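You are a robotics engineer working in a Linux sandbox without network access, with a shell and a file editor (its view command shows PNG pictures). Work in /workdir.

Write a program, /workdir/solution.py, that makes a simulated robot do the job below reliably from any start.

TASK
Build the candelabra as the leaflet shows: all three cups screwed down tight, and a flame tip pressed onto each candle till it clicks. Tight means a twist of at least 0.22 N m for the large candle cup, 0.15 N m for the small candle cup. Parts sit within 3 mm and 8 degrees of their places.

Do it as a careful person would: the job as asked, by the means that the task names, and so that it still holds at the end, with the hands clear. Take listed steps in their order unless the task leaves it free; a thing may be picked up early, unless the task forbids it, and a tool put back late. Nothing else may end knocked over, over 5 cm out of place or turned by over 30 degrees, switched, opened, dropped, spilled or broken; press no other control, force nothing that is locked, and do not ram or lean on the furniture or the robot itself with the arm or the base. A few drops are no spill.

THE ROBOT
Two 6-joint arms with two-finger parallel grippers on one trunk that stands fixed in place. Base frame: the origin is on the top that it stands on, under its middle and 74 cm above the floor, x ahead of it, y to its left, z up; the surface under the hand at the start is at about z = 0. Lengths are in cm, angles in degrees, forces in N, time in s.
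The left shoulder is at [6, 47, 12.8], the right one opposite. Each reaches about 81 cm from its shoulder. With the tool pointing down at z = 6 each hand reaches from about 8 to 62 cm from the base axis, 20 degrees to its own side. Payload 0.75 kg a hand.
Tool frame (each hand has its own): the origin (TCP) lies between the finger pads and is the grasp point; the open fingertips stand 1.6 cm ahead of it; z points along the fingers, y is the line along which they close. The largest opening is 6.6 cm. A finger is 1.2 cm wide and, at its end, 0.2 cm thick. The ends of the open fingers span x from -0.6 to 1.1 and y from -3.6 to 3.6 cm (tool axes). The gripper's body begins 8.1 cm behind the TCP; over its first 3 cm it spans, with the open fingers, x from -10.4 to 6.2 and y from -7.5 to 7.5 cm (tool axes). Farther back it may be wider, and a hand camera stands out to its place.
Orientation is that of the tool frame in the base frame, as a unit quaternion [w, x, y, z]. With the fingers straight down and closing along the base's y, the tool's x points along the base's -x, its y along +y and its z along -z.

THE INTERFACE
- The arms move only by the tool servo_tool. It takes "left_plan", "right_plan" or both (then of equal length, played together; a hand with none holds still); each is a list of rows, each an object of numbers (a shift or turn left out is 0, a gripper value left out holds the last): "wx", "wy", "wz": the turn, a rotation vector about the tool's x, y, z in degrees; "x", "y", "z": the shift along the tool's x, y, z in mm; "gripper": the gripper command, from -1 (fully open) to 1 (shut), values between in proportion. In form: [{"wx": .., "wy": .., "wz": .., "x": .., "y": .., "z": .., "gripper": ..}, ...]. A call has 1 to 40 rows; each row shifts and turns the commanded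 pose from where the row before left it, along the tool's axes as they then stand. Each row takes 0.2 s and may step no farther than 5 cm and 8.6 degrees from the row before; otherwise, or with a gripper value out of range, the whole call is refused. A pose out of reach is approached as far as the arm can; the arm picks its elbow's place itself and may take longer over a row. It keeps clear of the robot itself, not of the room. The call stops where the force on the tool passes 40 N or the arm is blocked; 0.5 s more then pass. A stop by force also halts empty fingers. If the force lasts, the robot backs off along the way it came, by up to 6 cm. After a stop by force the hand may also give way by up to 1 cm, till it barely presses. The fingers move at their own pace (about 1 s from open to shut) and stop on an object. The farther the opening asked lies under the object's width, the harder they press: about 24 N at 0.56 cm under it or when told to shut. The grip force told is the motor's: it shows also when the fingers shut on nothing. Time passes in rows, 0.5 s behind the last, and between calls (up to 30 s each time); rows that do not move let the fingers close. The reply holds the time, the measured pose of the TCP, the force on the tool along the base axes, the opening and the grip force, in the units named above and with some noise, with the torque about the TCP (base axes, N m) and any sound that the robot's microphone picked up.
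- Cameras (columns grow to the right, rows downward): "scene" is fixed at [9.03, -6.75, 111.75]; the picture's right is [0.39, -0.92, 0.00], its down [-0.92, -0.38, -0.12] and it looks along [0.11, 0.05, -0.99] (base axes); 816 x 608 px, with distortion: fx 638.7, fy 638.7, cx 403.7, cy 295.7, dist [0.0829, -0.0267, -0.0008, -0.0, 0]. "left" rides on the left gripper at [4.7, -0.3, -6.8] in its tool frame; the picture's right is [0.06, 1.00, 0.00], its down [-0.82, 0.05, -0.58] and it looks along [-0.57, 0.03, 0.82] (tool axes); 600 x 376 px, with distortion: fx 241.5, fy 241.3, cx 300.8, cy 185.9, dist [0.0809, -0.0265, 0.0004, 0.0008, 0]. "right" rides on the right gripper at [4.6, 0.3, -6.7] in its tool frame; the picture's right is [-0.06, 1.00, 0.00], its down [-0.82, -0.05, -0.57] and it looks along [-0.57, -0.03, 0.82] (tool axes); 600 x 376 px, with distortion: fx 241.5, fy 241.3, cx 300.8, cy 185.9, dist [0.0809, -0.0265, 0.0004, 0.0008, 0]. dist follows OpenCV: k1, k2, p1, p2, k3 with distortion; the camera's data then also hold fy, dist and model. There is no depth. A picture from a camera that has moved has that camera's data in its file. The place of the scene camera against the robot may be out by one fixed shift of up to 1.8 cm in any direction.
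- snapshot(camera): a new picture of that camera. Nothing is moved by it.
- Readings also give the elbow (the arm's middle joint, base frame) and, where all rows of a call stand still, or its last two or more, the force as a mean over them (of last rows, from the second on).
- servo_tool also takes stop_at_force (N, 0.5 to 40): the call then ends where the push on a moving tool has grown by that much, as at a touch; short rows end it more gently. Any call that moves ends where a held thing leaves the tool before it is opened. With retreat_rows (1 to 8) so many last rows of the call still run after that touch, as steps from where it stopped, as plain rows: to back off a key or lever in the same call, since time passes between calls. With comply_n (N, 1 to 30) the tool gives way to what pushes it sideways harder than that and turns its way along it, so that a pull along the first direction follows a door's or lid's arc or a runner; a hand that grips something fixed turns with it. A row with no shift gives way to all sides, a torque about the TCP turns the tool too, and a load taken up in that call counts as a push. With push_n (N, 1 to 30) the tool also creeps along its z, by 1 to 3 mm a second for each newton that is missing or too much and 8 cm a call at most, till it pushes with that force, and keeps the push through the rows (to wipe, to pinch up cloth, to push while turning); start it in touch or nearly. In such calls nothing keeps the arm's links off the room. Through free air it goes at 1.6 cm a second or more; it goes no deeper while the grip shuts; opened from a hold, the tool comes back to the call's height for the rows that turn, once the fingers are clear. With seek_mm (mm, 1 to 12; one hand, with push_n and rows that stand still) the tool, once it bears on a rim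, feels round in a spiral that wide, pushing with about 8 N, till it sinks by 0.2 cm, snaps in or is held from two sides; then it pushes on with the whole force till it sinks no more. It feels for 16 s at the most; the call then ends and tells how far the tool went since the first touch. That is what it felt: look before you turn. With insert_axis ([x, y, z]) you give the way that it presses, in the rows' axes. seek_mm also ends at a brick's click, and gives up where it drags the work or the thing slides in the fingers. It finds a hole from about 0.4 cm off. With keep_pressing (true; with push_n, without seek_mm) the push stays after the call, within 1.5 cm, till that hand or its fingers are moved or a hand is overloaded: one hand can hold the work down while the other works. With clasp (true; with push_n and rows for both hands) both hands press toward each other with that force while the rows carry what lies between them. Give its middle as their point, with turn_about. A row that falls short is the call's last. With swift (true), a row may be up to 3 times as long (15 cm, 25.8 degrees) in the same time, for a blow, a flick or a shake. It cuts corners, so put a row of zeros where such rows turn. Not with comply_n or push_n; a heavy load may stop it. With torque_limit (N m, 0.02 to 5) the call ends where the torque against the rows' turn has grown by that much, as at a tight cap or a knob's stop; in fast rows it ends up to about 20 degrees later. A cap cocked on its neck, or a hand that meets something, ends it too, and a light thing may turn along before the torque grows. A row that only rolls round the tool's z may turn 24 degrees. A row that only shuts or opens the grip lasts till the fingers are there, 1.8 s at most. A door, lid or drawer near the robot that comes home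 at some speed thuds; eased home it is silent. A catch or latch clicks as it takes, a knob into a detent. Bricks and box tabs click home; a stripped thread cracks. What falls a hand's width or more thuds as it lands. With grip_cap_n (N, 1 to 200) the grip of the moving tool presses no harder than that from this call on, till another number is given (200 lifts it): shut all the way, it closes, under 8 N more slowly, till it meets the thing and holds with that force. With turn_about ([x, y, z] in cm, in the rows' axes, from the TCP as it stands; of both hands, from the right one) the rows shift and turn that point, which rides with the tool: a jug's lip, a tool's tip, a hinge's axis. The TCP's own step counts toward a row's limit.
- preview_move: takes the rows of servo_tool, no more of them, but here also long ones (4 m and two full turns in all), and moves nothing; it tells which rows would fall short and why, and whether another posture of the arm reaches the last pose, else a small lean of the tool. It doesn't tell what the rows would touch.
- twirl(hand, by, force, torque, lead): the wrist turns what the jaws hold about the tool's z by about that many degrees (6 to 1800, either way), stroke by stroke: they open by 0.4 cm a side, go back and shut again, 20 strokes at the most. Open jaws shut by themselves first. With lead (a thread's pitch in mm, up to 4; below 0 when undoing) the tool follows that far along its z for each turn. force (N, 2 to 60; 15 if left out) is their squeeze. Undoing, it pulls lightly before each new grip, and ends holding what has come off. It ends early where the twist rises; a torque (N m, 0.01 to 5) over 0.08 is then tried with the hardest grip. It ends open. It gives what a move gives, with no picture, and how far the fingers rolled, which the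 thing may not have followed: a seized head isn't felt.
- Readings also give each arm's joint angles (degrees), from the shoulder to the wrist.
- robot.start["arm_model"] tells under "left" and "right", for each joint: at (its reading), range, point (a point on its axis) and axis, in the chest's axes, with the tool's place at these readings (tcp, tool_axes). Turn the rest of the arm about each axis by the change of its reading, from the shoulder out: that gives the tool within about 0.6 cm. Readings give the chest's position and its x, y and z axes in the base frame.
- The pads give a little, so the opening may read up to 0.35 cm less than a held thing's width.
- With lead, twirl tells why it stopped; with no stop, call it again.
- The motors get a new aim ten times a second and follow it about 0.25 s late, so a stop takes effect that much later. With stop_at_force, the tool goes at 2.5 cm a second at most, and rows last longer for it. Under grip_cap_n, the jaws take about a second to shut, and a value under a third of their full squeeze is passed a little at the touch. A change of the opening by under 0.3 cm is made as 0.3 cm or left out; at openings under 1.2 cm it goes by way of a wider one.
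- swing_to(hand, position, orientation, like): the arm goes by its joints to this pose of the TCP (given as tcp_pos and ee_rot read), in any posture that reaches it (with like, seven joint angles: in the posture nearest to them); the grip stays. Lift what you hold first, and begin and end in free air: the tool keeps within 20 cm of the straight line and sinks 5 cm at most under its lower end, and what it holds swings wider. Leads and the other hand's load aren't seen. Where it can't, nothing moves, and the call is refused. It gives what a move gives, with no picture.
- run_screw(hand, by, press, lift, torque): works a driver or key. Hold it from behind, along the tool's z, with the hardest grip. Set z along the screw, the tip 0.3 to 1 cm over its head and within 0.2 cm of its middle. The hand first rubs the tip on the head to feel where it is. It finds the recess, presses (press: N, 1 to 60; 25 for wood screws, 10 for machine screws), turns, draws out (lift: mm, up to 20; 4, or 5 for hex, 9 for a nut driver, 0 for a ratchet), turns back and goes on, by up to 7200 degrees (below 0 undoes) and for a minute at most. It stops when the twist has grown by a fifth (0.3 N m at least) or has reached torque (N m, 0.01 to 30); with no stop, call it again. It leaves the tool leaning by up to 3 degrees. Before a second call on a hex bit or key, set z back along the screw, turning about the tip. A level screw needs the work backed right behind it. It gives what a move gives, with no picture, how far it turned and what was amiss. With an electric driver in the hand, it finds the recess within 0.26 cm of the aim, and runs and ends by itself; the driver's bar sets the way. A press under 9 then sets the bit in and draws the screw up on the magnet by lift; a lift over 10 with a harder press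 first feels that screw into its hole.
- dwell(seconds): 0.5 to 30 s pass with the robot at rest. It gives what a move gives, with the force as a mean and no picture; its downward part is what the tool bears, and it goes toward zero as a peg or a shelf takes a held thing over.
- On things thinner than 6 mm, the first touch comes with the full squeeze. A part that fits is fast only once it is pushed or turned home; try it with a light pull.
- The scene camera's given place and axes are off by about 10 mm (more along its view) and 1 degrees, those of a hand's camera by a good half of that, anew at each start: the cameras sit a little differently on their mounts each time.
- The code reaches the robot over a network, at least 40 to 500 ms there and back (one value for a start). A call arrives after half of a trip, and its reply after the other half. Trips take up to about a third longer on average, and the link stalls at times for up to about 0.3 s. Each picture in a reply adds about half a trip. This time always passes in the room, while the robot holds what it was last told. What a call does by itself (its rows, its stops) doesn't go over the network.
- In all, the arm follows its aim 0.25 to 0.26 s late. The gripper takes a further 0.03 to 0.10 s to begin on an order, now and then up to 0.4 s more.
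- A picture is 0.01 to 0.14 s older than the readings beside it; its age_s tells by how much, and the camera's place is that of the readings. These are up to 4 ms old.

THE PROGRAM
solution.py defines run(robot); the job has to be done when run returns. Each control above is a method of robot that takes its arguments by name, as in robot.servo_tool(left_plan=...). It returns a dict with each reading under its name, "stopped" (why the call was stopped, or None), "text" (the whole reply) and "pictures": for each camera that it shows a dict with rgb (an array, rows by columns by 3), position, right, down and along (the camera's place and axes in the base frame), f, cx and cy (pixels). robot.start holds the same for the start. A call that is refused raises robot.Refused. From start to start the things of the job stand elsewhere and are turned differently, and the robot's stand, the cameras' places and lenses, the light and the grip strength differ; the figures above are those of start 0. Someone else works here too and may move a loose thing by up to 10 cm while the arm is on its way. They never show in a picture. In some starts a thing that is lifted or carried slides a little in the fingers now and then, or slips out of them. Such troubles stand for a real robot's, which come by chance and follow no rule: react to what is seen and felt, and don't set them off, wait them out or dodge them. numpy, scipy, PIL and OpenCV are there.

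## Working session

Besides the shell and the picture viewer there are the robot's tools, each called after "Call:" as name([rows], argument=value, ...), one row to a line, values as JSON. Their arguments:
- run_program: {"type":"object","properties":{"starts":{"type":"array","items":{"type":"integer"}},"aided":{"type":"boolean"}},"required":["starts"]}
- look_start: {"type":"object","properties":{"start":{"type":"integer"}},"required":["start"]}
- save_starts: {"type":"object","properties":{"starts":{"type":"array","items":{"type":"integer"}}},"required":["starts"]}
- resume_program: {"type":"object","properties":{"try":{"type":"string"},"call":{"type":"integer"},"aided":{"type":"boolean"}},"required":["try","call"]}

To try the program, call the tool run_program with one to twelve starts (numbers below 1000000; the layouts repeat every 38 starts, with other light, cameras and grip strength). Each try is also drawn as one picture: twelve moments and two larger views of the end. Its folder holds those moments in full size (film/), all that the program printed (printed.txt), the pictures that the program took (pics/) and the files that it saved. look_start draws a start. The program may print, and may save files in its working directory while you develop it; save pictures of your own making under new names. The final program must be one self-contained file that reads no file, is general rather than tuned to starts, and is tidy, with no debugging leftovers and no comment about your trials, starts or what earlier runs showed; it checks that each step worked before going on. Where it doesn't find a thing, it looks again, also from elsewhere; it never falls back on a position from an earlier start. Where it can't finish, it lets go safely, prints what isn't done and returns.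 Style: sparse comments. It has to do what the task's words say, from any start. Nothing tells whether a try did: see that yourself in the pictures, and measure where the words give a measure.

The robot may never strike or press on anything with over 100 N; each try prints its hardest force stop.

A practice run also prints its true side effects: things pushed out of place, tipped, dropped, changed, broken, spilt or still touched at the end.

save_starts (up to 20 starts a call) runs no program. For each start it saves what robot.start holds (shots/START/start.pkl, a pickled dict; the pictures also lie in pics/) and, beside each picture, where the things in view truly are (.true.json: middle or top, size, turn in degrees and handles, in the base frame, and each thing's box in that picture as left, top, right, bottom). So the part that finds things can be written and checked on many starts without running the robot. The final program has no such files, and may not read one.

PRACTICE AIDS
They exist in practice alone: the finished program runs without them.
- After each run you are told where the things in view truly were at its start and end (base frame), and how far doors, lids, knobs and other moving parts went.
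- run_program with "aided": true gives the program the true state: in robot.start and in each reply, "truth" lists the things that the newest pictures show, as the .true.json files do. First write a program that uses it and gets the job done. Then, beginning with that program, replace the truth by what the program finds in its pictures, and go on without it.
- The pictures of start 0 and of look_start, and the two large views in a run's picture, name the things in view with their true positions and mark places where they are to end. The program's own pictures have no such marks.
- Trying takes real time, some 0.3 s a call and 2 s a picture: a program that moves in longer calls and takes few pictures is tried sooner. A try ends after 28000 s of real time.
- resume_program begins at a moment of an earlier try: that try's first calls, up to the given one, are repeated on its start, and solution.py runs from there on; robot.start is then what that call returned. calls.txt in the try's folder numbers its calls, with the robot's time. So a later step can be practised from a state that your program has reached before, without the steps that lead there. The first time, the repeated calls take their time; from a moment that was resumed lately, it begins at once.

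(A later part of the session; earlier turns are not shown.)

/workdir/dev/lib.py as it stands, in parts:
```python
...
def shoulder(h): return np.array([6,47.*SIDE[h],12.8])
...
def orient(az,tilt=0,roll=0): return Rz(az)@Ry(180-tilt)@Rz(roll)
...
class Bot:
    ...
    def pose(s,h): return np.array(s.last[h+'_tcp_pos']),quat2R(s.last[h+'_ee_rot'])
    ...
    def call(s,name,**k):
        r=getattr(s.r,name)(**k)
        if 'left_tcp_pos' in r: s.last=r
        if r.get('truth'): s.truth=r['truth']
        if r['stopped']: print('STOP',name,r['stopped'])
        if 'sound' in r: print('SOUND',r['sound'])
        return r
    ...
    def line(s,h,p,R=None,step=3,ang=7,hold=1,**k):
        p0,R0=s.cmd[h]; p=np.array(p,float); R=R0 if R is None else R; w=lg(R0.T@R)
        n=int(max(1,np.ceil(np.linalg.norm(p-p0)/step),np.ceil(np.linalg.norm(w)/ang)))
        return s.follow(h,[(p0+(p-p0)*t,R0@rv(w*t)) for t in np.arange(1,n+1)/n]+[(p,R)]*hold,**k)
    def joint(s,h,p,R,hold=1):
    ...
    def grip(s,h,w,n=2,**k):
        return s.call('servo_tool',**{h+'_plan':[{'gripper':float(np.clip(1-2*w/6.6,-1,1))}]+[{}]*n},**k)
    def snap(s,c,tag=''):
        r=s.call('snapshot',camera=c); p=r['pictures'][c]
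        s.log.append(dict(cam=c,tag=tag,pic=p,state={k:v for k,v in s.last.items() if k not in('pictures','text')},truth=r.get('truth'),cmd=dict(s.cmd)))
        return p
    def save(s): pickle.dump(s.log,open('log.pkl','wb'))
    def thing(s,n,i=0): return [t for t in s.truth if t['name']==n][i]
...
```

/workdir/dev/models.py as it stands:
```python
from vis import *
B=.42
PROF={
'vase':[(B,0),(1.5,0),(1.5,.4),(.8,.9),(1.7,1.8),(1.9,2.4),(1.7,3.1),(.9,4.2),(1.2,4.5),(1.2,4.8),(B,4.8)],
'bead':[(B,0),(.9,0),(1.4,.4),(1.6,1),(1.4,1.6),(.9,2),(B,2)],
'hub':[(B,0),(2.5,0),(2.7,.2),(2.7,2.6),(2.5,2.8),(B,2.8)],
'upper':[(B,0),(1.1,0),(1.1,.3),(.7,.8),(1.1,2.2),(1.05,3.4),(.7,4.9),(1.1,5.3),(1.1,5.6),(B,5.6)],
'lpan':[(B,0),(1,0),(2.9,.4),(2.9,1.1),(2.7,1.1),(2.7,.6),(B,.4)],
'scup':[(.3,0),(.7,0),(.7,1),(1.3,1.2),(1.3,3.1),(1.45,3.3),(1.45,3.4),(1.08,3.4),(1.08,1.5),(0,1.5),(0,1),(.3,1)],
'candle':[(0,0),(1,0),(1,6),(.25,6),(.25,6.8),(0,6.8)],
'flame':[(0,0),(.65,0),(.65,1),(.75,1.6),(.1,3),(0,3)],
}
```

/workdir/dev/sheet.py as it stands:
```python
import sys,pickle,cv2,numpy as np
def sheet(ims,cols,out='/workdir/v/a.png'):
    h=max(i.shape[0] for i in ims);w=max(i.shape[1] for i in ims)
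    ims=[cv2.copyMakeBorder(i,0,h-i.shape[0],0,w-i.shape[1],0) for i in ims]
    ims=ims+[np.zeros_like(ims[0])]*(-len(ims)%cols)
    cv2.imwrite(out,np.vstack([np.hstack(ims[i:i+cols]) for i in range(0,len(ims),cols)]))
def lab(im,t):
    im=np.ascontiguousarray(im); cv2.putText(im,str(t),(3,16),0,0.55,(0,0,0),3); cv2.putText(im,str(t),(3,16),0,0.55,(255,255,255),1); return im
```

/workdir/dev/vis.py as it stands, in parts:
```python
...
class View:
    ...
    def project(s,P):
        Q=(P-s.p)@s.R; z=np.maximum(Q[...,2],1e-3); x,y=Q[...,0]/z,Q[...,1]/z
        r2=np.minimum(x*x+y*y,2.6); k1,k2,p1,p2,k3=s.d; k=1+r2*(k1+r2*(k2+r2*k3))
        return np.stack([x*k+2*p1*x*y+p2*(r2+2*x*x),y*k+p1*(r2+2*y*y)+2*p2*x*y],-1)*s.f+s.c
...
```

View /workdir/start0/pics/000_scene.png

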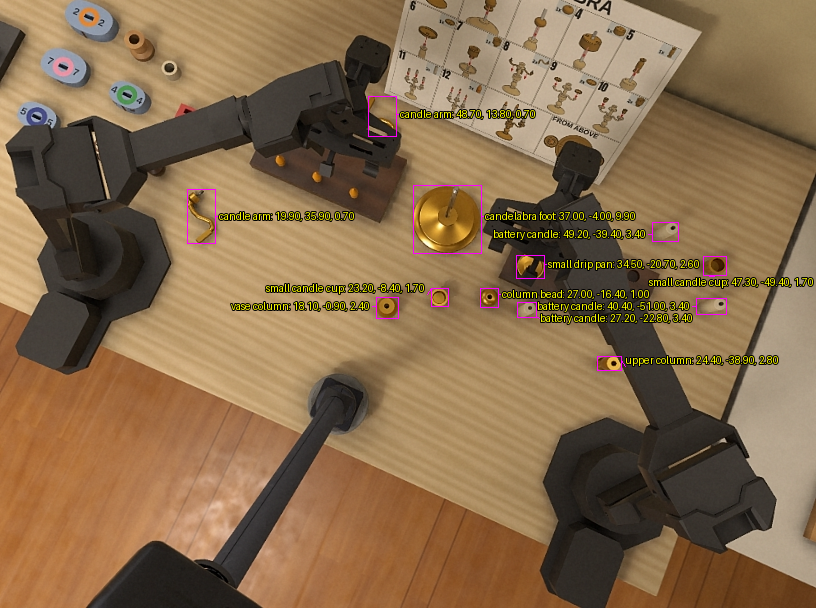

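```bash
cd /workdir; python3 - <<'E'
import json
for s in (0,1,2):
    t=json.load(open(f'shots/{s}/pics/000_scene.true.json'))
    t=t if isinstance(t,list) else t.get('things',t)
    print(s)
    for x in t: print('  ',{k:v for k,v in x.items() if k not in('box',)})
E
```

```text
0
   {'name': 'candelabra foot', 'centre': [37.0, -4.0, 9.9], 'size': [12.0, 12.0, 19.7], 'yaw': -66.0, 'tilt': 0, 'foot_top_z': [0.0, 19.7]}
   {'name': 'vase column', 'centre': [18.1, -0.9, 2.4], 'size': [3.8, 3.8, 4.8], 'yaw': -39.0, 'tilt': 0, 'foot_top_z': [0.0, 4.8]}
   {'name': 'column bead', 'centre': [27.0, -16.4, 1.0], 'size': [3.2, 3.2, 2.0], 'yaw': 101.0, 'tilt': 0, 'foot_top_z': [0.0, 2.0]}
   {'name': 'arm hub', 'centre': [56.7, 20.8, 1.4], 'size': [5.4, 5.4, 2.8], 'yaw': -80.0, 'tilt': 0, 'foot_top_z': [0.0, 2.8]}
   {'name': 'upper column', 'centre': [24.4, -38.9, 2.8], 'size': [2.2, 2.2, 5.6], 'yaw': -108.0, 'tilt': 0, 'foot_top_z': [0.0, 5.6]}
   {'name': 'large drip pan', 'centre': [34.4, -29.2, 2.6], 'size': [5.8, 5.8, 1.1], 'yaw': -91.0, 'tilt': 0, 'foot_top_z': [2.0, 3.1]}
   {'name': 'candle arm', 'centre': [48.7, 13.8, 0.7], 'size': [7.7, 1.8, 6.6], 'yaw': -94.0, 'tilt': 90, 'foot_top_z': [-0.5, 1.9]}
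   {'name': 'small drip pan', 'centre': [34.2, -37.7, 2.6], 'size': [4.6, 4.6, 1.1], 'yaw': -91.0, 'tilt': 0, 'foot_top_z': [2.0, 3.1]}
   {'name': 'candle arm', 'centre': [19.9, 35.9, 0.7], 'size': [7.7, 1.8, 6.6], 'yaw': 65.0, 'tilt': 90, 'foot_top_z': [-0.5, 1.9]}
   {'name': 'small drip pan', 'centre': [34.5, -20.7, 2.6], 'size': [4.6, 4.6, 1.1], 'yaw': -91.0, 'tilt': 0, 'foot_top_z': [2.0, 3.1]}
   {'name': 'battery candle', 'centre': [49.2, -39.4, 3.4], 'size': [2.0, 2.0, 6.8], 'yaw': 47.0, 'tilt': 0, 'foot_top_z': [0.0, 6.8]}
   {'name': 'battery candle', 'centre': [40.4, -51.0, 3.4], 'size': [2.0, 2.0, 6.8], 'yaw': -83.0, 'tilt': 0, 'foot_top_z': [0.0, 6.8]}
   {'name': 'battery candle', 'centre': [27.2, -22.8, 3.4], 'size': [2.0, 2.0, 6.8], 'yaw': 81.0, 'tilt': 0, 'foot_top_z': [0.0, 6.8]}
   {'name': 'large candle cup', 'centre': [34.5, 39.2, 1.7], 'size': [3.5, 3.5, 3.4], 'yaw': -61.0, 'tilt': 0, 'foot_top_z': [0.0, 3.4]}
   {'name': 'small candle cup', 'centre': [23.2, -8.4, 1.7], 'size': [2.9, 2.9, 3.4], 'yaw': 72.0, 'tilt': 0, 'foot_top_z': [0.0, 3.4]}
   {'name': 'small candle cup', 'centre': [47.3, -49.4, 1.7], 'size': [2.9, 2.9, 3.4], 'yaw': -144.0, 'tilt': 0, 'foot_top_z': [0.0, 3.4]}
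1
   {'name': 'candelabra foot', 'centre': [20.3, 17.1, 9.9], 'size': [12.0, 12.0, 19.7], 'yaw': -38.0, 'tilt': 0, 'foot_top_z': [0.0, 19.7]}
   {'name': 'vase column', 'centre': [34.8, 6.8, 2.4], 'size': [3.8, 3.8, 4.8], 'yaw': 163.0, 'tilt': 0, 'foot_top_z': [0.0, 4.8]}
   {'name': 'column bead', 'centre': [37.4, -5.3, 1.0], 'size': [3.2, 3.2, 2.0], 'yaw': 92.0, 'tilt': 0, 'foot_top_z': [0.0, 2.0]}
   {'name': 'arm hub', 'centre': [26.3, 30.7, 1.4], 'size': [5.4, 5.4, 2.8], 'yaw': -95.0, 'tilt': 0, 'foot_top_z': [0.0, 2.8]}
   {'name': 'upper column', 'centre': [28.1, -6.1, 2.8], 'size': [2.2, 2.2, 5.6], 'yaw': 28.0, 'tilt': 0, 'foot_top_z': [0.0, 5.6]}
   {'name': 'large drip pan', 'centre': [33.5, -27.4, 2.6], 'size': [5.8, 5.8, 1.1], 'yaw': -99.0, 'tilt': 0, 'foot_top_z': [2.0, 3.1]}
   {'name': 'candle arm', 'centre': [47.7, 21.1, 0.7], 'size': [7.7, 1.8, 6.6], 'yaw': -92.0, 'tilt': 90, 'foot_top_z': [-0.5, 1.9]}
   {'name': 'small drip pan', 'centre': [32.2, -35.8, 2.6], 'size': [4.6, 4.6, 1.1], 'yaw': -99.0, 'tilt': 0, 'foot_top_z': [2.0, 3.1]}
   {'name': 'candle arm', 'centre': [31.4, 38.8, 0.7], 'size': [7.7, 1.8, 6.6], 'yaw': -126.0, 'tilt': 90, 'foot_top_z': [-0.5, 1.9]}
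   {'name': 'small drip pan', 'centre': [34.9, -19.0, 2.6], 'size': [4.6, 4.6, 1.1], 'yaw': -99.0, 'tilt': 0, 'foot_top_z': [2.0, 3.1]}
   {'name': 'battery candle', 'centre': [20.8, -45.3, 3.4], 'size': [2.0, 2.0, 6.8], 'yaw': -49.0, 'tilt': 0, 'foot_top_z': [0.0, 6.8]}
   {'name': 'battery candle', 'centre': [18.9, -4.0, 3.4], 'size': [2.0, 2.0, 6.8], 'yaw': 133.0, 'tilt': 0, 'foot_top_z': [0.0, 6.8]}
   {'name': 'battery candle', 'centre': [43.8, -9.8, 3.4], 'size': [2.0, 2.0, 6.8], 'yaw': -94.0, 'tilt': 0, 'foot_top_z': [0.0, 6.8]}
   {'name': 'large candle cup', 'centre': [18.6, 34.3, 1.7], 'size': [3.5, 3.5, 3.4], 'yaw': -178.0, 'tilt': 0, 'foot_top_z': [0.0, 3.4]}
   {'name': 'small candle cup', 'centre': [16.4, -36.4, 1.7], 'size': [2.9, 2.9, 3.4], 'yaw': -132.0, 'tilt': 0, 'foot_top_z': [0.0, 3.4]}
   {'name': 'small candle cup', 'centre': [40.1, -48.6, 1.7], 'size': [2.9, 2.9, 3.4], 'yaw': 87.0, 'tilt': 0, 'foot_top_z': [0.0, 3.4]}
2
   {'name': 'candelabra foot', 'centre': [14.8, -7.6, 9.9], 'size': [12.0, 12.0, 19.7], 'yaw': -176.0, 'tilt': 0, 'foot_top_z': [0.0, 19.7]}
   {'name': 'vase column', 'centre': [27.0, -11.8, 2.4], 'size': [3.8, 3.8, 4.8], 'yaw': 134.0, 'tilt': 0, 'foot_top_z': [0.0, 4.8]}
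   {'name': 'column bead', 'centre': [38.4, -9.0, 1.0], 'size': [3.2, 3.2, 2.0], 'yaw': 131.0, 'tilt': 0, 'foot_top_z': [0.0, 2.0]}
   {'name': 'arm hub', 'centre': [10.4, 22.7, 1.4], 'size': [5.4, 5.4, 2.8], 'yaw': -119.0, 'tilt': 0, 'foot_top_z': [0.0, 2.8]}
   {'name': 'upper column', 'centre': [20.9, -44.5, 2.8], 'size': [2.2, 2.2, 5.6], 'yaw': 85.0, 'tilt': 0, 'foot_top_z': [0.0, 5.6]}
   {'name': 'large drip pan', 'centre': [35.1, -36.0, 2.6], 'size': [5.8, 5.8, 1.1], 'yaw': -90.0, 'tilt': 0, 'foot_top_z': [2.0, 3.1]}
   {'name': 'candle arm', 'centre': [43.6, 27.7, 0.7], 'size': [7.7, 1.8, 6.6], 'yaw': -165.0, 'tilt': 90, 'foot_top_z': [-0.5, 1.9]}
   {'name': 'small drip pan', 'centre': [35.1, -44.5, 2.6], 'size': [4.6, 4.6, 1.1], 'yaw': -90.0, 'tilt': 0, 'foot_top_z': [2.0, 3.1]}
   {'name': 'candle arm', 'centre': [21.9, 17.2, 0.7], 'size': [7.7, 1.8, 6.6], 'yaw': 175.0, 'tilt': 90, 'foot_top_z': [-0.5, 1.9]}
   {'name': 'small drip pan', 'centre': [35.1, -27.5, 2.6], 'size': [4.6, 4.6, 1.1], 'yaw': -90.0, 'tilt': 0, 'foot_top_z': [2.0, 3.1]}
   {'name': 'battery candle', 'centre': [38.6, -16.0, 3.4], 'size': [2.0, 2.0, 6.8], 'yaw': 138.0, 'tilt': 0, 'foot_top_z': [0.0, 6.8]}
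   {'name': 'battery candle', 'centre': [25.0, -38.3, 3.4], 'size': [2.0, 2.0, 6.8], 'yaw': -30.0, 'tilt': 0, 'foot_top_z': [0.0, 6.8]}
   {'name': 'battery candle', 'centre': [43.9, -12.8, 3.4], 'size': [2.0, 2.0, 6.8], 'yaw': 167.0, 'tilt': 0, 'foot_top_z': [0.0, 6.8]}
   {'name': 'large candle cup', 'centre': [53.5, 16.0, 1.7], 'size': [3.5, 3.5, 3.4], 'yaw': 145.0, 'tilt': 0, 'foot_top_z': [0.0, 3.4]}
   {'name': 'small candle cup', 'centre': [28.0, -20.5, 1.7], 'size': [2.9, 2.9, 3.4], 'yaw': 47.0, 'tilt': 0, 'foot_top_z': [0.0, 3.4]}
   {'name': 'small candle cup', 'centre': [52.3, -49.9, 1.7], 'size': [2.9, 2.9, 3.4], 'yaw': 146.0, 'tilt': 0, 'foot_top_z': [0.0, 3.4]}
```

```bash
cd /workdir/dev; python3 - <<'E'
import pickle,cv2
from sheet import *
L=pickle.load(open('../runs/005_start1/log.pkl','rb'))
print([(i,l['tag'],l['cam']) for i,l in enumerate(L)])
ims=[cv2.resize(cv2.rotate(l['pic']['rgb'][...,::-1],cv2.ROTATE_180),None,fx=2,fy=2,interpolation=cv2.INTER_CUBIC) for l in L if l['tag']=='leaflet']
print(len(ims))
sheet(ims[:2],1)
E
```

```text
[(0, 'scup', 'right'), (1, 'scup', 'right'), (2, 'scup', 'right'), (3, 'pans', 'right'), (4, 'pans', 'right'), (5, 'pans', 'right'), (6, 'candle', 'right'), (7, 'candle', 'right'), (8, 'candle', 'right'), (9, 'bead', 'right'), (10, 'bead', 'right'), (11, 'upper', 'right'), (12, 'upper', 'right'), (13, 'upper', 'right'), (14, 'leaflet', 'right'), (15, 'arm2', 'left'), (16, 'arm2', 'left'), (17, 'arm2', 'left'), (18, 'arm1', 'left'), (19, 'arm1', 'left'), (20, 'arm1', 'left'), (21, 'flame', 'left'), (22, 'flame', 'left'), (23, 'flame', 'left'), (24, 'vase', 'left'), (25, 'vase', 'left'), (26, 'vase', 'left'), (27, 'hub', 'left'), (28, 'hub', 'left'), (29, 'hub', 'left'), (30, '', 'scene')]
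1
```

View /workdir/v/a.png

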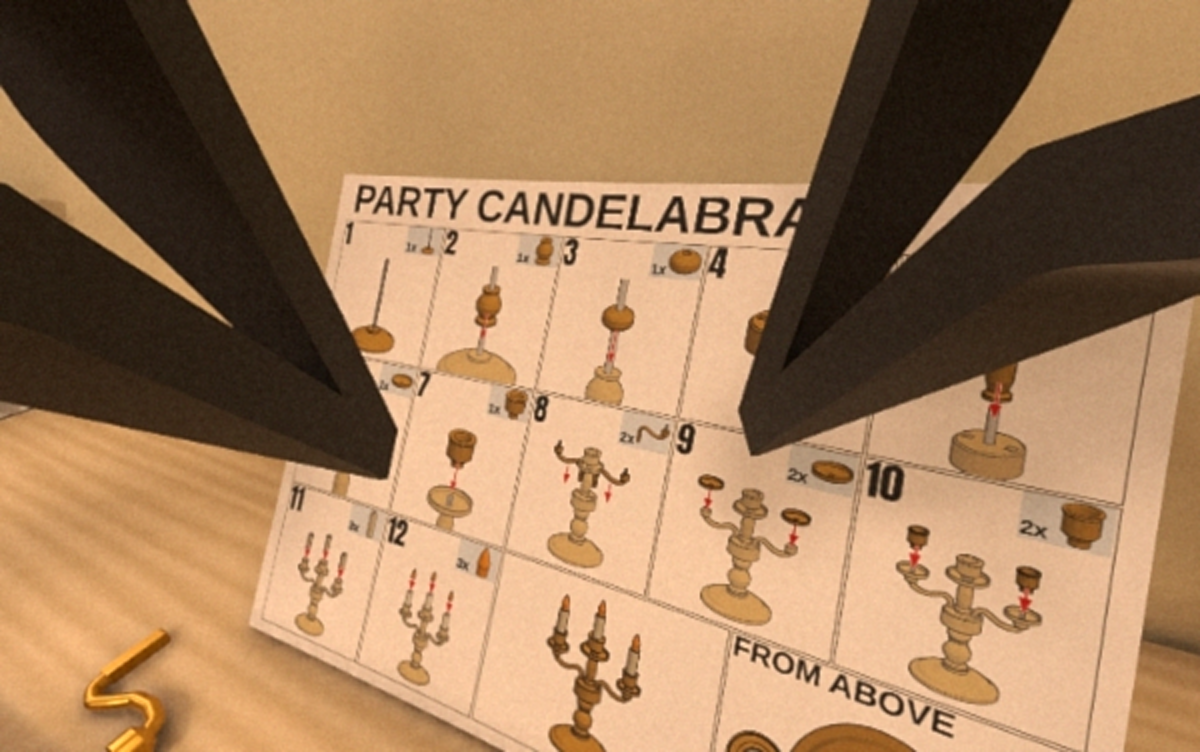

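```bash
cd /workdir/dev; python3 - <<'E'
import pickle,cv2
from sheet import *
from models import *
L=pickle.load(open('../runs/005_start1/log.pkl','rb'))
ims=[]
for i in (15,16,17,18,19,20):
    l=L[i]; v=View(l['pic']); T=[t for t in l['truth'] if t['name']=='candle arm']
    best=min(T,key=lambda t:np.linalg.norm(v.project(np.array(t['centre']))-v.c))
    u=v.project(np.array(best['centre'])).astype(int); print(i,best,u)
    im=cv2.copyMakeBorder(l['pic']['rgb'][...,::-1],110,110,110,110,0)[u[1]+10:u[1]+210,u[0]+10:u[0]+210]
    ims.append(lab(cv2.resize(im,None,fx=2.5,fy=2.5,interpolation=cv2.INTER_CUBIC),i))
sheet(ims,3)
E
```

```text
15 {'name': 'candle arm', 'centre': [31.4, 38.8, 0.7], 'size': [7.7, 1.8, 6.6], 'yaw': -126.0, 'tilt': 90, 'foot_top_z': [-0.5, 1.9]} [292 133]
16 {'name': 'candle arm', 'centre': [31.4, 38.8, 0.7], 'size': [7.7, 1.8, 6.6], 'yaw': -126.0, 'tilt': 90, 'foot_top_z': [-0.5, 1.9]} [295 140]
17 {'name': 'candle arm', 'centre': [31.4, 38.8, 0.7], 'size': [7.7, 1.8, 6.6], 'yaw': -126.0, 'tilt': 90, 'foot_top_z': [-0.5, 1.9]} [298 139]
18 {'name': 'candle arm', 'centre': [47.7, 21.1, 0.7], 'size': [7.7, 1.8, 6.6], 'yaw': -92.0, 'tilt': 90, 'foot_top_z': [-0.5, 1.9]} [293 138]
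19 {'name': 'candle arm', 'centre': [47.7, 21.1, 0.7], 'size': [7.7, 1.8, 6.6], 'yaw': -91.0, 'tilt': 91, 'foot_top_z': [-0.6, 1.9]} [294 155]
20 {'name': 'candle arm', 'centre': [47.7, 21.1, 0.7], 'size': [7.7, 1.8, 6.6], 'yaw': -91.0, 'tilt': 90, 'foot_top_z': [-0.5, 1.9]} [296 158]
```

View /workdir/v/a.png

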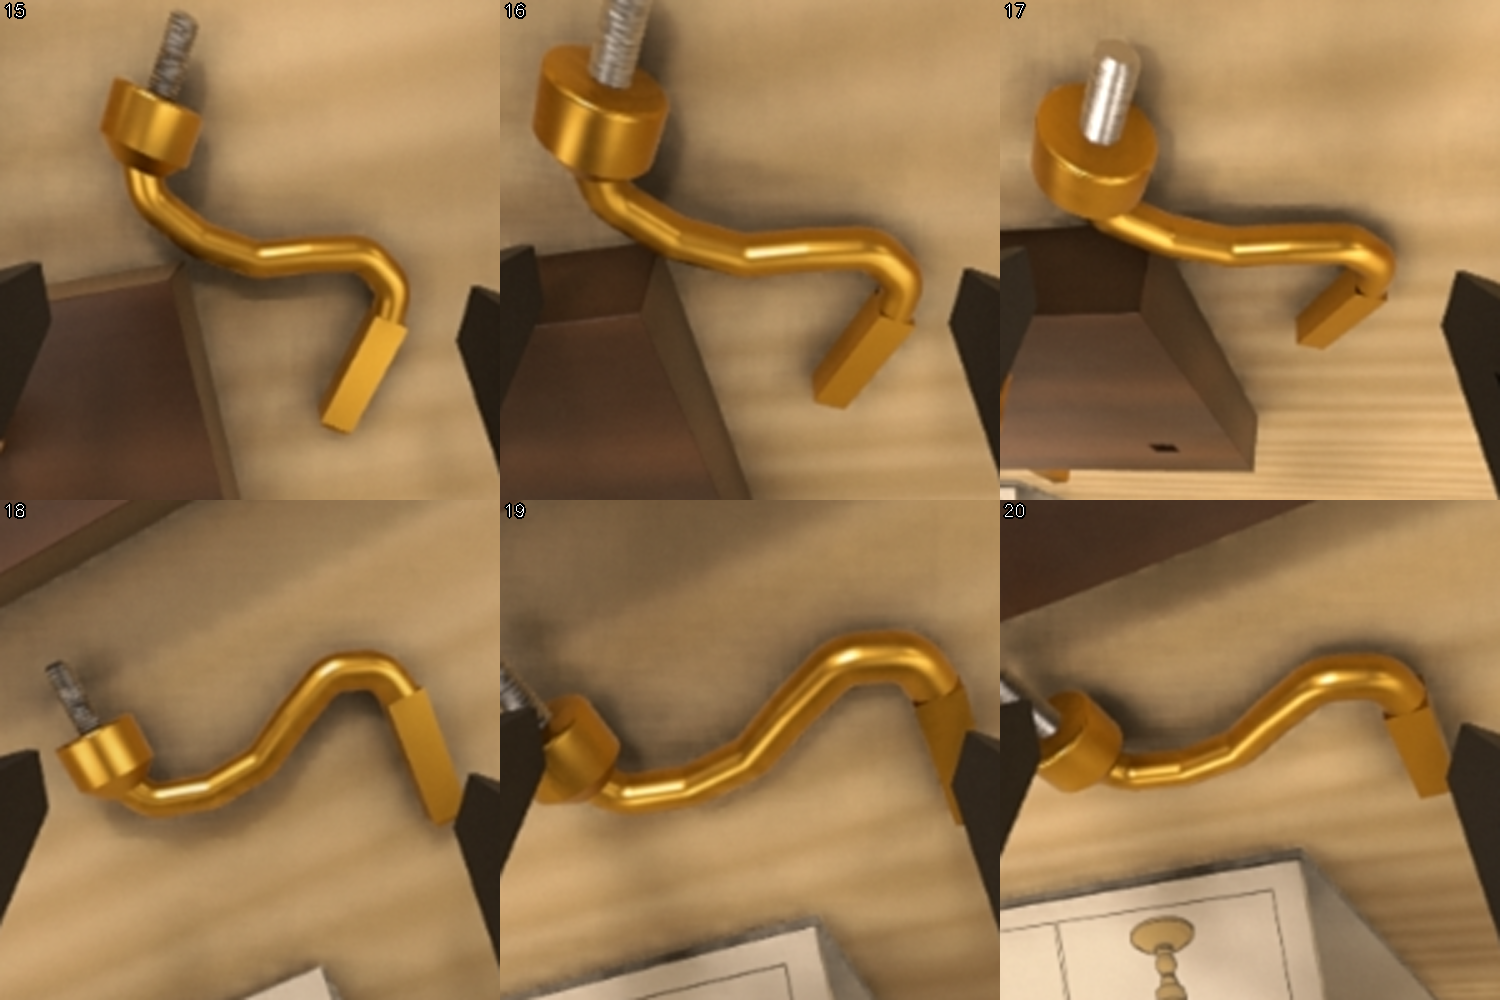

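```bash
cd /workdir; cat > solution.py <<'E'
import sys,time; sys.path.insert(0,'/workdir/dev')
from models import *
np.set_printoptions(precision=2,suppress=True,linewidth=220)
def run(robot):
    b=Bot(robot); rng=np.random.default_rng(1)
    for h in SIDE:
        p,R=b.pose(h); s=SIDE[h]
        b.line(h,p+[-3,s*8,4],R)
        r=b.call('swing_to',hand=h,position=[25,s*40,28],orientation=list(np.roll(Rot.from_matrix(orient(0)).as_quat(),1))); b.cmd[h]=(np.array([25,s*40,28.]),orient(0))
    b.snap('scene','first'); T0=list(b.truth)
    foot=np.array(b.thing('candelabra foot')['centre'])
    for h in SIDE:
        s=SIDE[h]; n=0; b.grip(h,6.6)
        while n<26:
            tgt=foot*[1,1,0]+[rng.uniform(-8,8),s*rng.uniform(-5,25),0]
            d=tgt-shoulder(h); az=np.degrees(np.arctan2(d[1],d[0]))+rng.uniform(-50,50)
            R=orient(az,rng.uniform(0,70),rng.choice([0,0,90,-90,160,-160])+rng.uniform(-20,20))
            look=R@Ry(-35+rng.uniform(-15,5))@[0,0,1]
            if look[2]>-.45: continue
            p=tgt-look*rng.uniform(24,38)-R@CAMP[h]
            q=ik(h,p,R)
            if not ok(q,8) or q[2]<25 or p[0]>45: continue
            q0=ik(h,*b.cmd[h]); bad=False
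            for t in np.linspace(0,1,40):
                pp,RR=fk(h,q0+(q-q0)*t)
                C=np.array([[x,y,z] for x in(-11,0,7) for y in(-8,0,8) for z in(-7,-14)]+[[0,0,2],[0,4,2],[0,-4,2],[0,0,-22]])@RR.T+pp
                if C[:,2].min()<10 or (C[:,0].max()>52) or np.any((np.hypot(*(C-foot)[:,:2].T)<7)&(C[:,2]<23)) or np.hypot(*C[:,:2].T).min()<10 or (C[:,1]*s).min()<-22: bad=True
            if bad: continue
            b.joint(h,p,R,hold=2); b.snap(h,'cal'); n+=1
        b.joint(h,[25,s*40,28],orient(0))
    b.log.append(T0); b.save()
E
```

```text
(no output)
```

Call:
run_program(starts=[1,2,3,40], aided=true)

```text
start 1: the program ran to its end; ended at 278 s after 116 calls; force stops 0; side effects: none; picture: runs/011_start1/film.png
truly, at the start (base frame, cm): candelabra foot middle [20.3, 17.1, 9.9], turned -38.0 degrees; vase column middle [34.8, 6.8, 2.4], turned 163.0 degrees; column bead middle [37.4, -5.3, 1.0], turned 92.0 degrees; arm hub middle [26.3, 30.7, 1.4], turned -95.0 degrees; upper column middle [28.1, -6.1, 2.8], turned 28.0 degrees; large drip pan middle [33.5, -27.4, 2.6], turned -99.0 degrees; candle arm middle [47.7, 21.1, 0.7], turned -92.0 degrees; small drip pan middle [32.2, -35.8, 2.6], turned -99.0 degrees; candle arm middle [31.4, 38.8, 0.7], turned -126.0 degrees; small drip pan middle [34.9, -19.0, 2.6], turned -99.0 degrees; battery candle middle [20.8, -45.3, 3.4], turned -49.0 degrees; battery candle middle [18.9, -4.0, 3.4], turned 133.0 degrees; battery candle middle [43.8, -9.8, 3.4], turned -94.0 degrees; large candle cup middle [18.6, 34.3, 1.7], turned -178.0 degrees; small candle cup middle [16.4, -36.4, 1.7], turned -132.0 degrees; small candle cup middle [40.1, -48.6, 1.7], turned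 87.0 degrees
truly, at the end (base frame, cm): candelabra foot middle [20.3, 17.1, 9.9], turned -38.0 degrees; vase column middle [34.8, 6.8, 2.4], turned 163.0 degrees; column bead middle [37.4, -5.3, 1.0], turned 92.0 degrees; arm hub middle [26.3, 30.7, 1.4], turned -95.0 degrees; upper column middle [28.1, -6.1, 2.8], turned 28.0 degrees; large drip pan middle [33.5, -27.4, 2.6], turned -99.0 degrees; candle arm middle [47.7, 21.1, 0.7], turned -92.0 degrees; small drip pan middle [32.2, -35.8, 2.6], turned -99.0 degrees; candle arm middle [31.4, 38.8, 0.7], turned -126.0 degrees; small drip pan middle [34.9, -19.0, 2.6], turned -99.0 degrees; battery candle middle [20.8, -45.3, 3.4], turned -49.0 degrees; battery candle middle [18.9, -4.0, 3.4], turned 133.0 degrees; battery candle middle [43.8, -9.8, 3.4], turned -94.0 degrees; large candle cup middle [18.6, 34.3, 1.7], turned -178.0 degrees; small candle cup middle [16.4, -36.4, 1.7], turned -132.0 degrees; small candle cup middle [40.1, -48.6, 1.7], turned 87.0 degrees

start 2: the program ran to its end; ended at 288 s after 119 calls; force stops 0; side effects: none; picture: runs/011_start2/film.png
truly, at the start (base frame, cm): candelabra foot middle [14.8, -7.6, 9.9], turned -176.0 degrees; vase column middle [27.0, -11.8, 2.4], turned 134.0 degrees; column bead middle [38.4, -9.0, 1.0], turned 131.0 degrees; arm hub middle [10.4, 22.7, 1.4], turned -119.0 degrees; upper column middle [20.9, -44.5, 2.8], turned 85.0 degrees; large drip pan middle [35.1, -36.0, 2.6], turned -90.0 degrees; candle arm middle [43.6, 27.7, 0.7], turned -165.0 degrees; small drip pan middle [35.1, -44.5, 2.6], turned -90.0 degrees; candle arm middle [21.9, 17.2, 0.7], turned 175.0 degrees; small drip pan middle [35.1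, -27.5, 2.6], turned -90.0 degrees; battery candle middle [38.6, -16.0, 3.4], turned 138.0 degrees; battery candle middle [25.0, -38.3, 3.4], turned -30.0 degrees; battery candle middle [43.9, -12.8, 3.4], turned 167.0 degrees; large candle cup middle [53.5, 16.0, 1.7], turned 145.0 degrees; small candle cup middle [28.0, -20.5, 1.7], turned 47.0 degrees; small candle cup middle [52.3, -49.9, 1.7], turned 146.0 degrees
truly, at the end (base frame, cm): candelabra foot middle [14.8, -7.6, 9.9], turned -176.0 degrees; vase column middle [27.0, -11.8, 2.4], turned 134.0 degrees; column bead middle [38.4, -9.0, 1.0], turned 131.0 degrees; arm hub middle [10.4, 22.7, 1.4], turned -119.0 degrees; upper column middle [20.9, -44.5, 2.8], turned 85.0 degrees; large drip pan middle [35.1, -36.0, 2.6], turned -90.0 degrees; candle arm middle [43.6, 27.7, 0.7], turned -165.0 degrees; small drip pan middle [35.1, -44.5, 2.6], turned -90.0 degrees; candle arm middle [21.9, 17.2, 0.7], turned 175.0 degrees; small drip pan middle [35.1, -27.5, 2.6], turned -90.0 degrees; battery candle middle [38.6, -16.0, 3.4], turned 138.0 degrees; battery candle middle [25.0, -38.3, 3.4], turned -30.0 degrees; battery candle middle [43.9, -12.8, 3.4], turned 167.0 degrees; large candle cup middle [53.5, 16.0, 1.7], turned 145.0 degrees; small candle cup middle [28.0, -20.5, 1.7], turned 47.0 degrees; small candle cup middle [52.3, -49.9, 1.7], turned 146.0 degrees

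start 3: the program ran to its end; ended at 280 s after 119 calls; force stops 0; side effects: none; picture: runs/011_start3/film.png
truly, at the start (base frame, cm): candelabra foot middle [28.1, -9.5, 9.9], turned -89.0 degrees; vase column middle [46.2, -2.4, 2.4], turned -44.0 degrees; column bead middle [43.7, -13.8, 1.0], turned 19.0 degrees; arm hub middle [12.9, -9.8, 1.4], turned -123.0 degrees; upper column middle [45.0, -23.1, 2.8], turned 72.0 degrees; large drip pan middle [32.4, -37.5, 2.6], turned -95.0 degrees; candle arm middle [16.8, 26.8, 0.7], turned -7.0 degrees; small drip pan middle [31.7, -45.9, 2.6], turned -95.0 degrees; candle arm middle [44.5, 14.9, 0.7], turned -79.0 degrees; small drip pan middle [33.1, -29.0, 2.6], turned -95.0 degrees; battery candle middle [35.2, -56.5, 3.4], turned -46.0 degrees; battery candle middle [31.3, -19.6, 3.4], turned 119.0 degrees; battery candle middle [23.7, -29.3, 3.4], turned 180.0 degrees; large candle cup middle [11.0, -1.2, 1.7], turned -34.0 degrees; small candle cup middle [8.4, -25.9, 1.7], turned -161.0 degrees; small candle cup middle [46.0, -40.5, 1.7], turned -85.0 degrees
truly, at the end (base frame, cm): candelabra foot middle [28.1, -9.5, 9.9], turned -89.0 degrees; vase column middle [46.2, -2.4, 2.4], turned -44.0 degrees; column bead middle [43.7, -13.8, 1.0], turned 19.0 degrees; arm hub middle [12.9, -9.8, 1.4], turned -123.0 degrees; upper column middle [45.0, -23.1, 2.8], turned 72.0 degrees; large drip pan middle [32.4, -37.5, 2.6], turned -95.0 degrees; candle arm middle [16.8, 26.8, 0.7], turned -7.0 degrees; small drip pan middle [31.7, -45.9, 2.6], turned -95.0 degrees; candle arm middle [44.5, 14.9, 0.7], turned -79.0 degrees; small drip pan middle [33.1, -29.0, 2.6], turned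 -95.0 degrees; battery candle middle [35.2, -56.5, 3.4], turned -46.0 degrees; battery candle middle [31.3, -19.6, 3.4], turned 119.0 degrees; battery candle middle [23.7, -29.3, 3.4], turned 180.0 degrees; large candle cup middle [11.0, -1.2, 1.7], turned -34.0 degrees; small candle cup middle [8.4, -25.9, 1.7], turned -161.0 degrees; small candle cup middle [46.0, -40.5, 1.7], turned -85.0 degrees

start 40: the program ran to its end; ended at 285 s after 119 calls; force stops 0; side effects: none; picture: runs/011_start40/film.png
truly, at the start (base frame, cm): candelabra foot middle [14.8, -7.6, 9.9], turned -176.0 degrees; vase column middle [27.0, -11.8, 2.4], turned 134.0 degrees; column bead middle [38.4, -8.9, 1.0], turned 131.0 degrees; arm hub middle [10.4, 22.7, 1.4], turned -119.0 degrees; upper column middle [20.9, -44.5, 2.8], turned 85.0 degrees; large drip pan middle [35.1, -36.0, 2.6], turned -90.0 degrees; candle arm middle [43.6, 27.7, 0.7], turned -165.0 degrees; small drip pan middle [35.1, -44.5, 2.6], turned -90.0 degrees; candle arm middle [21.9, 17.2, 0.7], turned 175.0 degrees; small drip pan middle [35.1, -27.5, 2.6], turned -90.0 degrees; battery candle middle [38.6, -16.0, 3.4], turned 138.0 degrees; battery candle middle [25.0, -38.2, 3.4], turned -30.0 degrees; battery candle middle [43.9, -12.8, 3.4], turned 167.0 degrees; large candle cup middle [53.5, 16.0, 1.7], turned 145.0 degrees; small candle cup middle [28.0, -20.4, 1.7], turned 47.0 degrees; small candle cup middle [52.3, -49.9, 1.7], turned 146.0 degrees
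truly, at the end (base frame, cm): candelabra foot middle [14.8, -7.6, 9.9], turned -176.0 degrees; vase column middle [27.0, -11.8, 2.4], turned 134.0 degrees; column bead middle [38.4, -8.9, 1.0], turned 131.0 degrees; arm hub middle [10.4, 22.7, 1.4], turned -119.0 degrees; upper column middle [20.9, -44.5, 2.8], turned 85.0 degrees; large drip pan middle [35.1, -36.0, 2.6], turned -90.0 degrees; candle arm middle [43.6, 27.7, 0.7], turned -165.0 degrees; small drip pan middle [35.1, -44.5, 2.6], turned -90.0 degrees; candle arm middle [21.9, 17.2, 0.7], turned 175.0 degrees; small drip pan middle [35.1, -27.5, 2.6], turned -90.0 degrees; battery candle middle [38.6, -16.0, 3.4], turned 138.0 degrees; battery candle middle [25.0, -38.2, 3.4], turned -30.0 degrees; battery candle middle [43.9, -12.8, 3.4], turned 167.0 degrees; large candle cup middle [53.5, 16.0, 1.7], turned 145.0 degrees; small candle cup middle [28.0, -20.4, 1.7], turned 47.0 degrees; small candle cup middle [52.3, -49.9, 1.7], turned 146.0 degrees
```

```bash
cd /workdir/dev; python3 - <<'E'
import pickle,cv2
from sheet import *
from models import *
L=pickle.load(open('../runs/011_start2/log.pkl','rb'))
T=L[-1]; foot=np.array(T[0]['centre'])*[1,1,0]
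ims=[]
for i,l in enumerate(L[1:-1],1):
    v=View(l['pic']); P=np.array([[x,y,z] for x in(-6,6) for y in (-6,6) for z in (0,3)])+foot
    u=v.project(P); d=foot-v.p; el=np.degrees(np.arcsin(-d[2]/np.linalg.norm(d)))
    if u.min()<0 or u[:,0].max()>600 or u[:,1].max()>376: continue
    c=v.project(foot).astype(int)
    im=cv2.copyMakeBorder(l['pic']['rgb'][...,::-1],110,110,110,110,0)[c[1]+30:c[1]+190,c[0]+30:c[0]+190]
    ims.append((el,lab(cv2.resize(im,None,fx=2.4,fy=2.4,interpolation=cv2.INTER_CUBIC),f'{i} el{el:.0f} d{np.linalg.norm(d):.0f}')))
ims.sort(key=lambda a:a[0])
sheet([i for _,i in ims[:8]],4)
E
```

```text
(no output)
```

View /workdir/v/a.png

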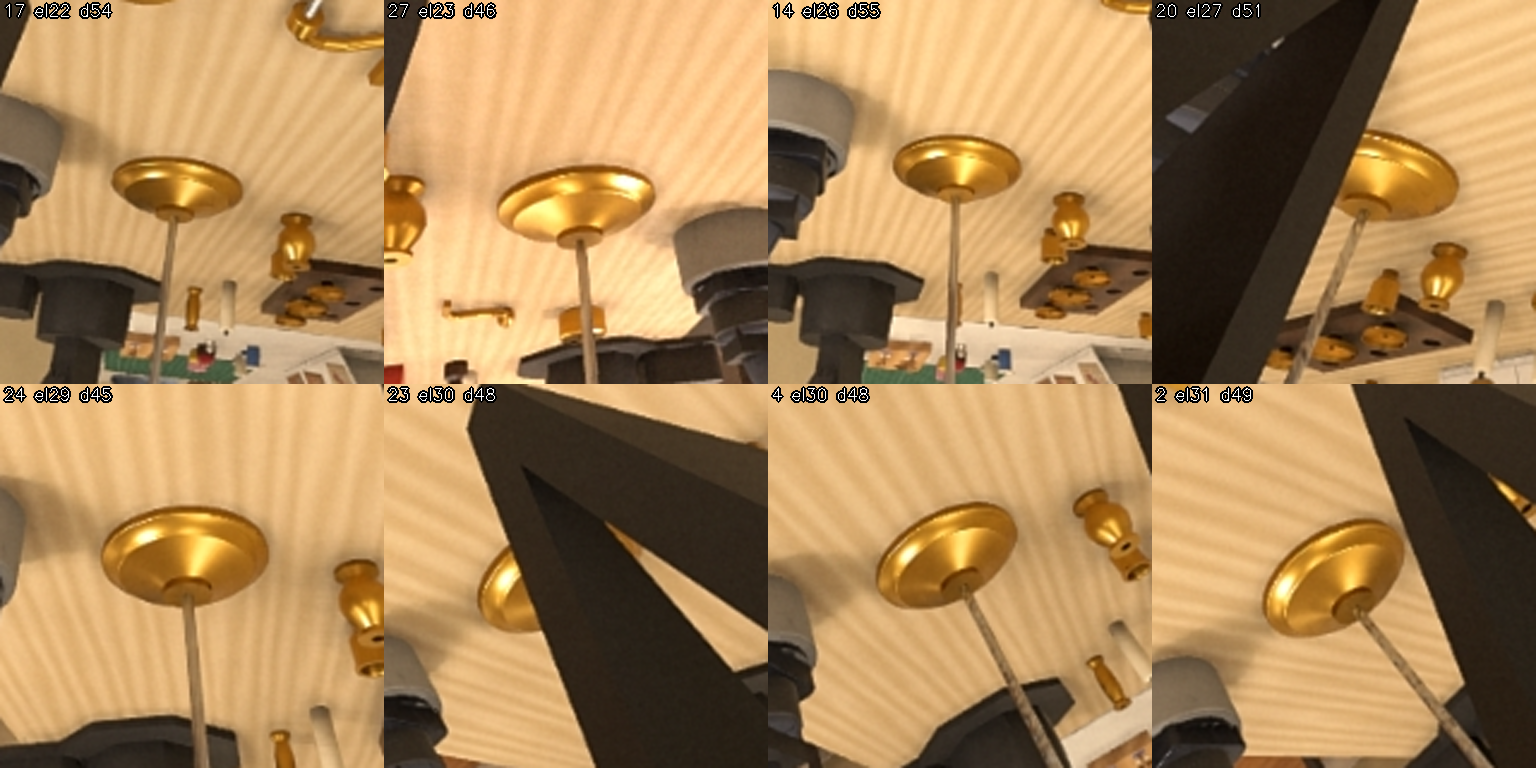

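```bash
cd /workdir/dev; python3 - <<'E'
import pickle,cv2
from sheet import *
from models import *
L=pickle.load(open('../runs/007_start2/log.pkl','rb'))
ims=[]
for i in (4,5,6):
    l=L[i]; v=View(l['pic']); print(v.p)
    ims.append(lab(cv2.resize(cv2.rotate(l['pic']['rgb'][:,150:450,::-1],cv2.ROTATE_180),None,fx=2,fy=2,interpolation=cv2.INTER_CUBIC),i))
sheet(ims,3)
E
```

```text
[11.06 15.8  18.11]
[12.87  3.63 19.14]
[12.33  8.09 12.85]
```

View /workdir/v/a.png

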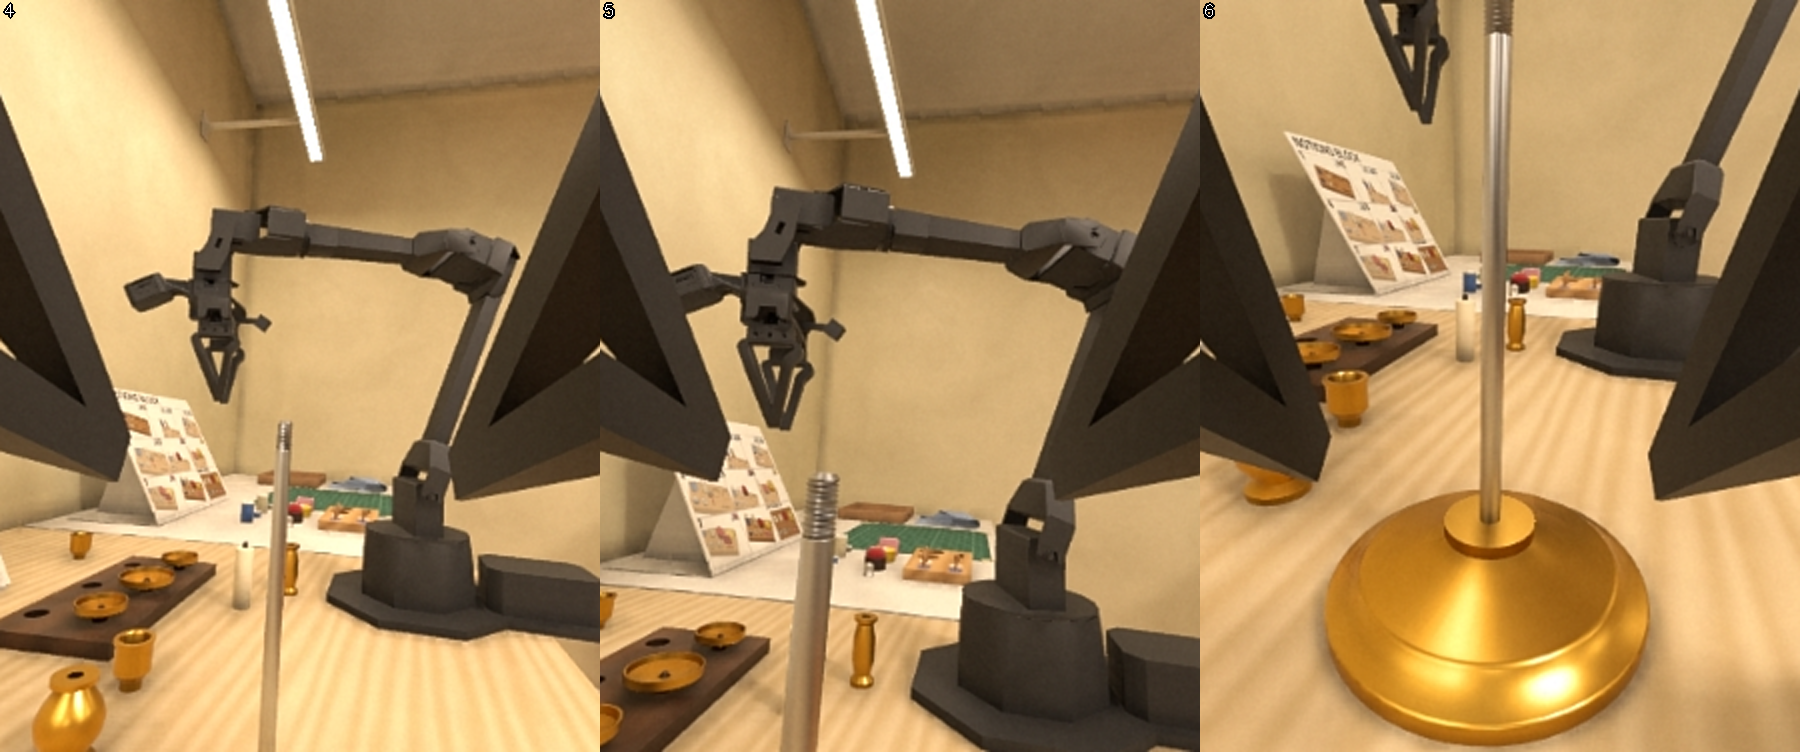

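```bash
cd /workdir/dev; python3 - <<'E'
import pickle,cv2
from sheet import *
from models import *
L=pickle.load(open('../runs/006_start1/log.pkl','rb'))
print([(i,l['tag'],l['cam'],l['state'][l['cam']+'_gripper_width'] if l['cam']!='scene' else 0) for i,l in enumerate(L)][:12])
ims=[]
for i in (0,1,2,3):
    l=L[i]; im=(255*(l['pic']['rgb'][...,::-1]/255.)**.55).astype(np.uint8)
    ims.append(lab(cv2.resize(im,None,fx=1.5,fy=1.5,interpolation=cv2.INTER_CUBIC),i))
sheet(ims,2)
E
```

```text
[(0, 'fing', 'left', 6.59), (1, 'fing', 'left', 4.4), (2, 'fing', 'left', 2.19), (3, 'fing', 'left', 0.0), (4, 'fing', 'right', 0.0), (5, 'fing', 'right', 2.19), (6, 'fing', 'right', 4.4), (7, 'fing', 'right', 6.59), (8, 'candle', 'right', 6.59), (9, 'pre', 'right', 6.59), (10, 'held', 'right', 1.86), (11, 'held2', 'right', 1.86)]
```

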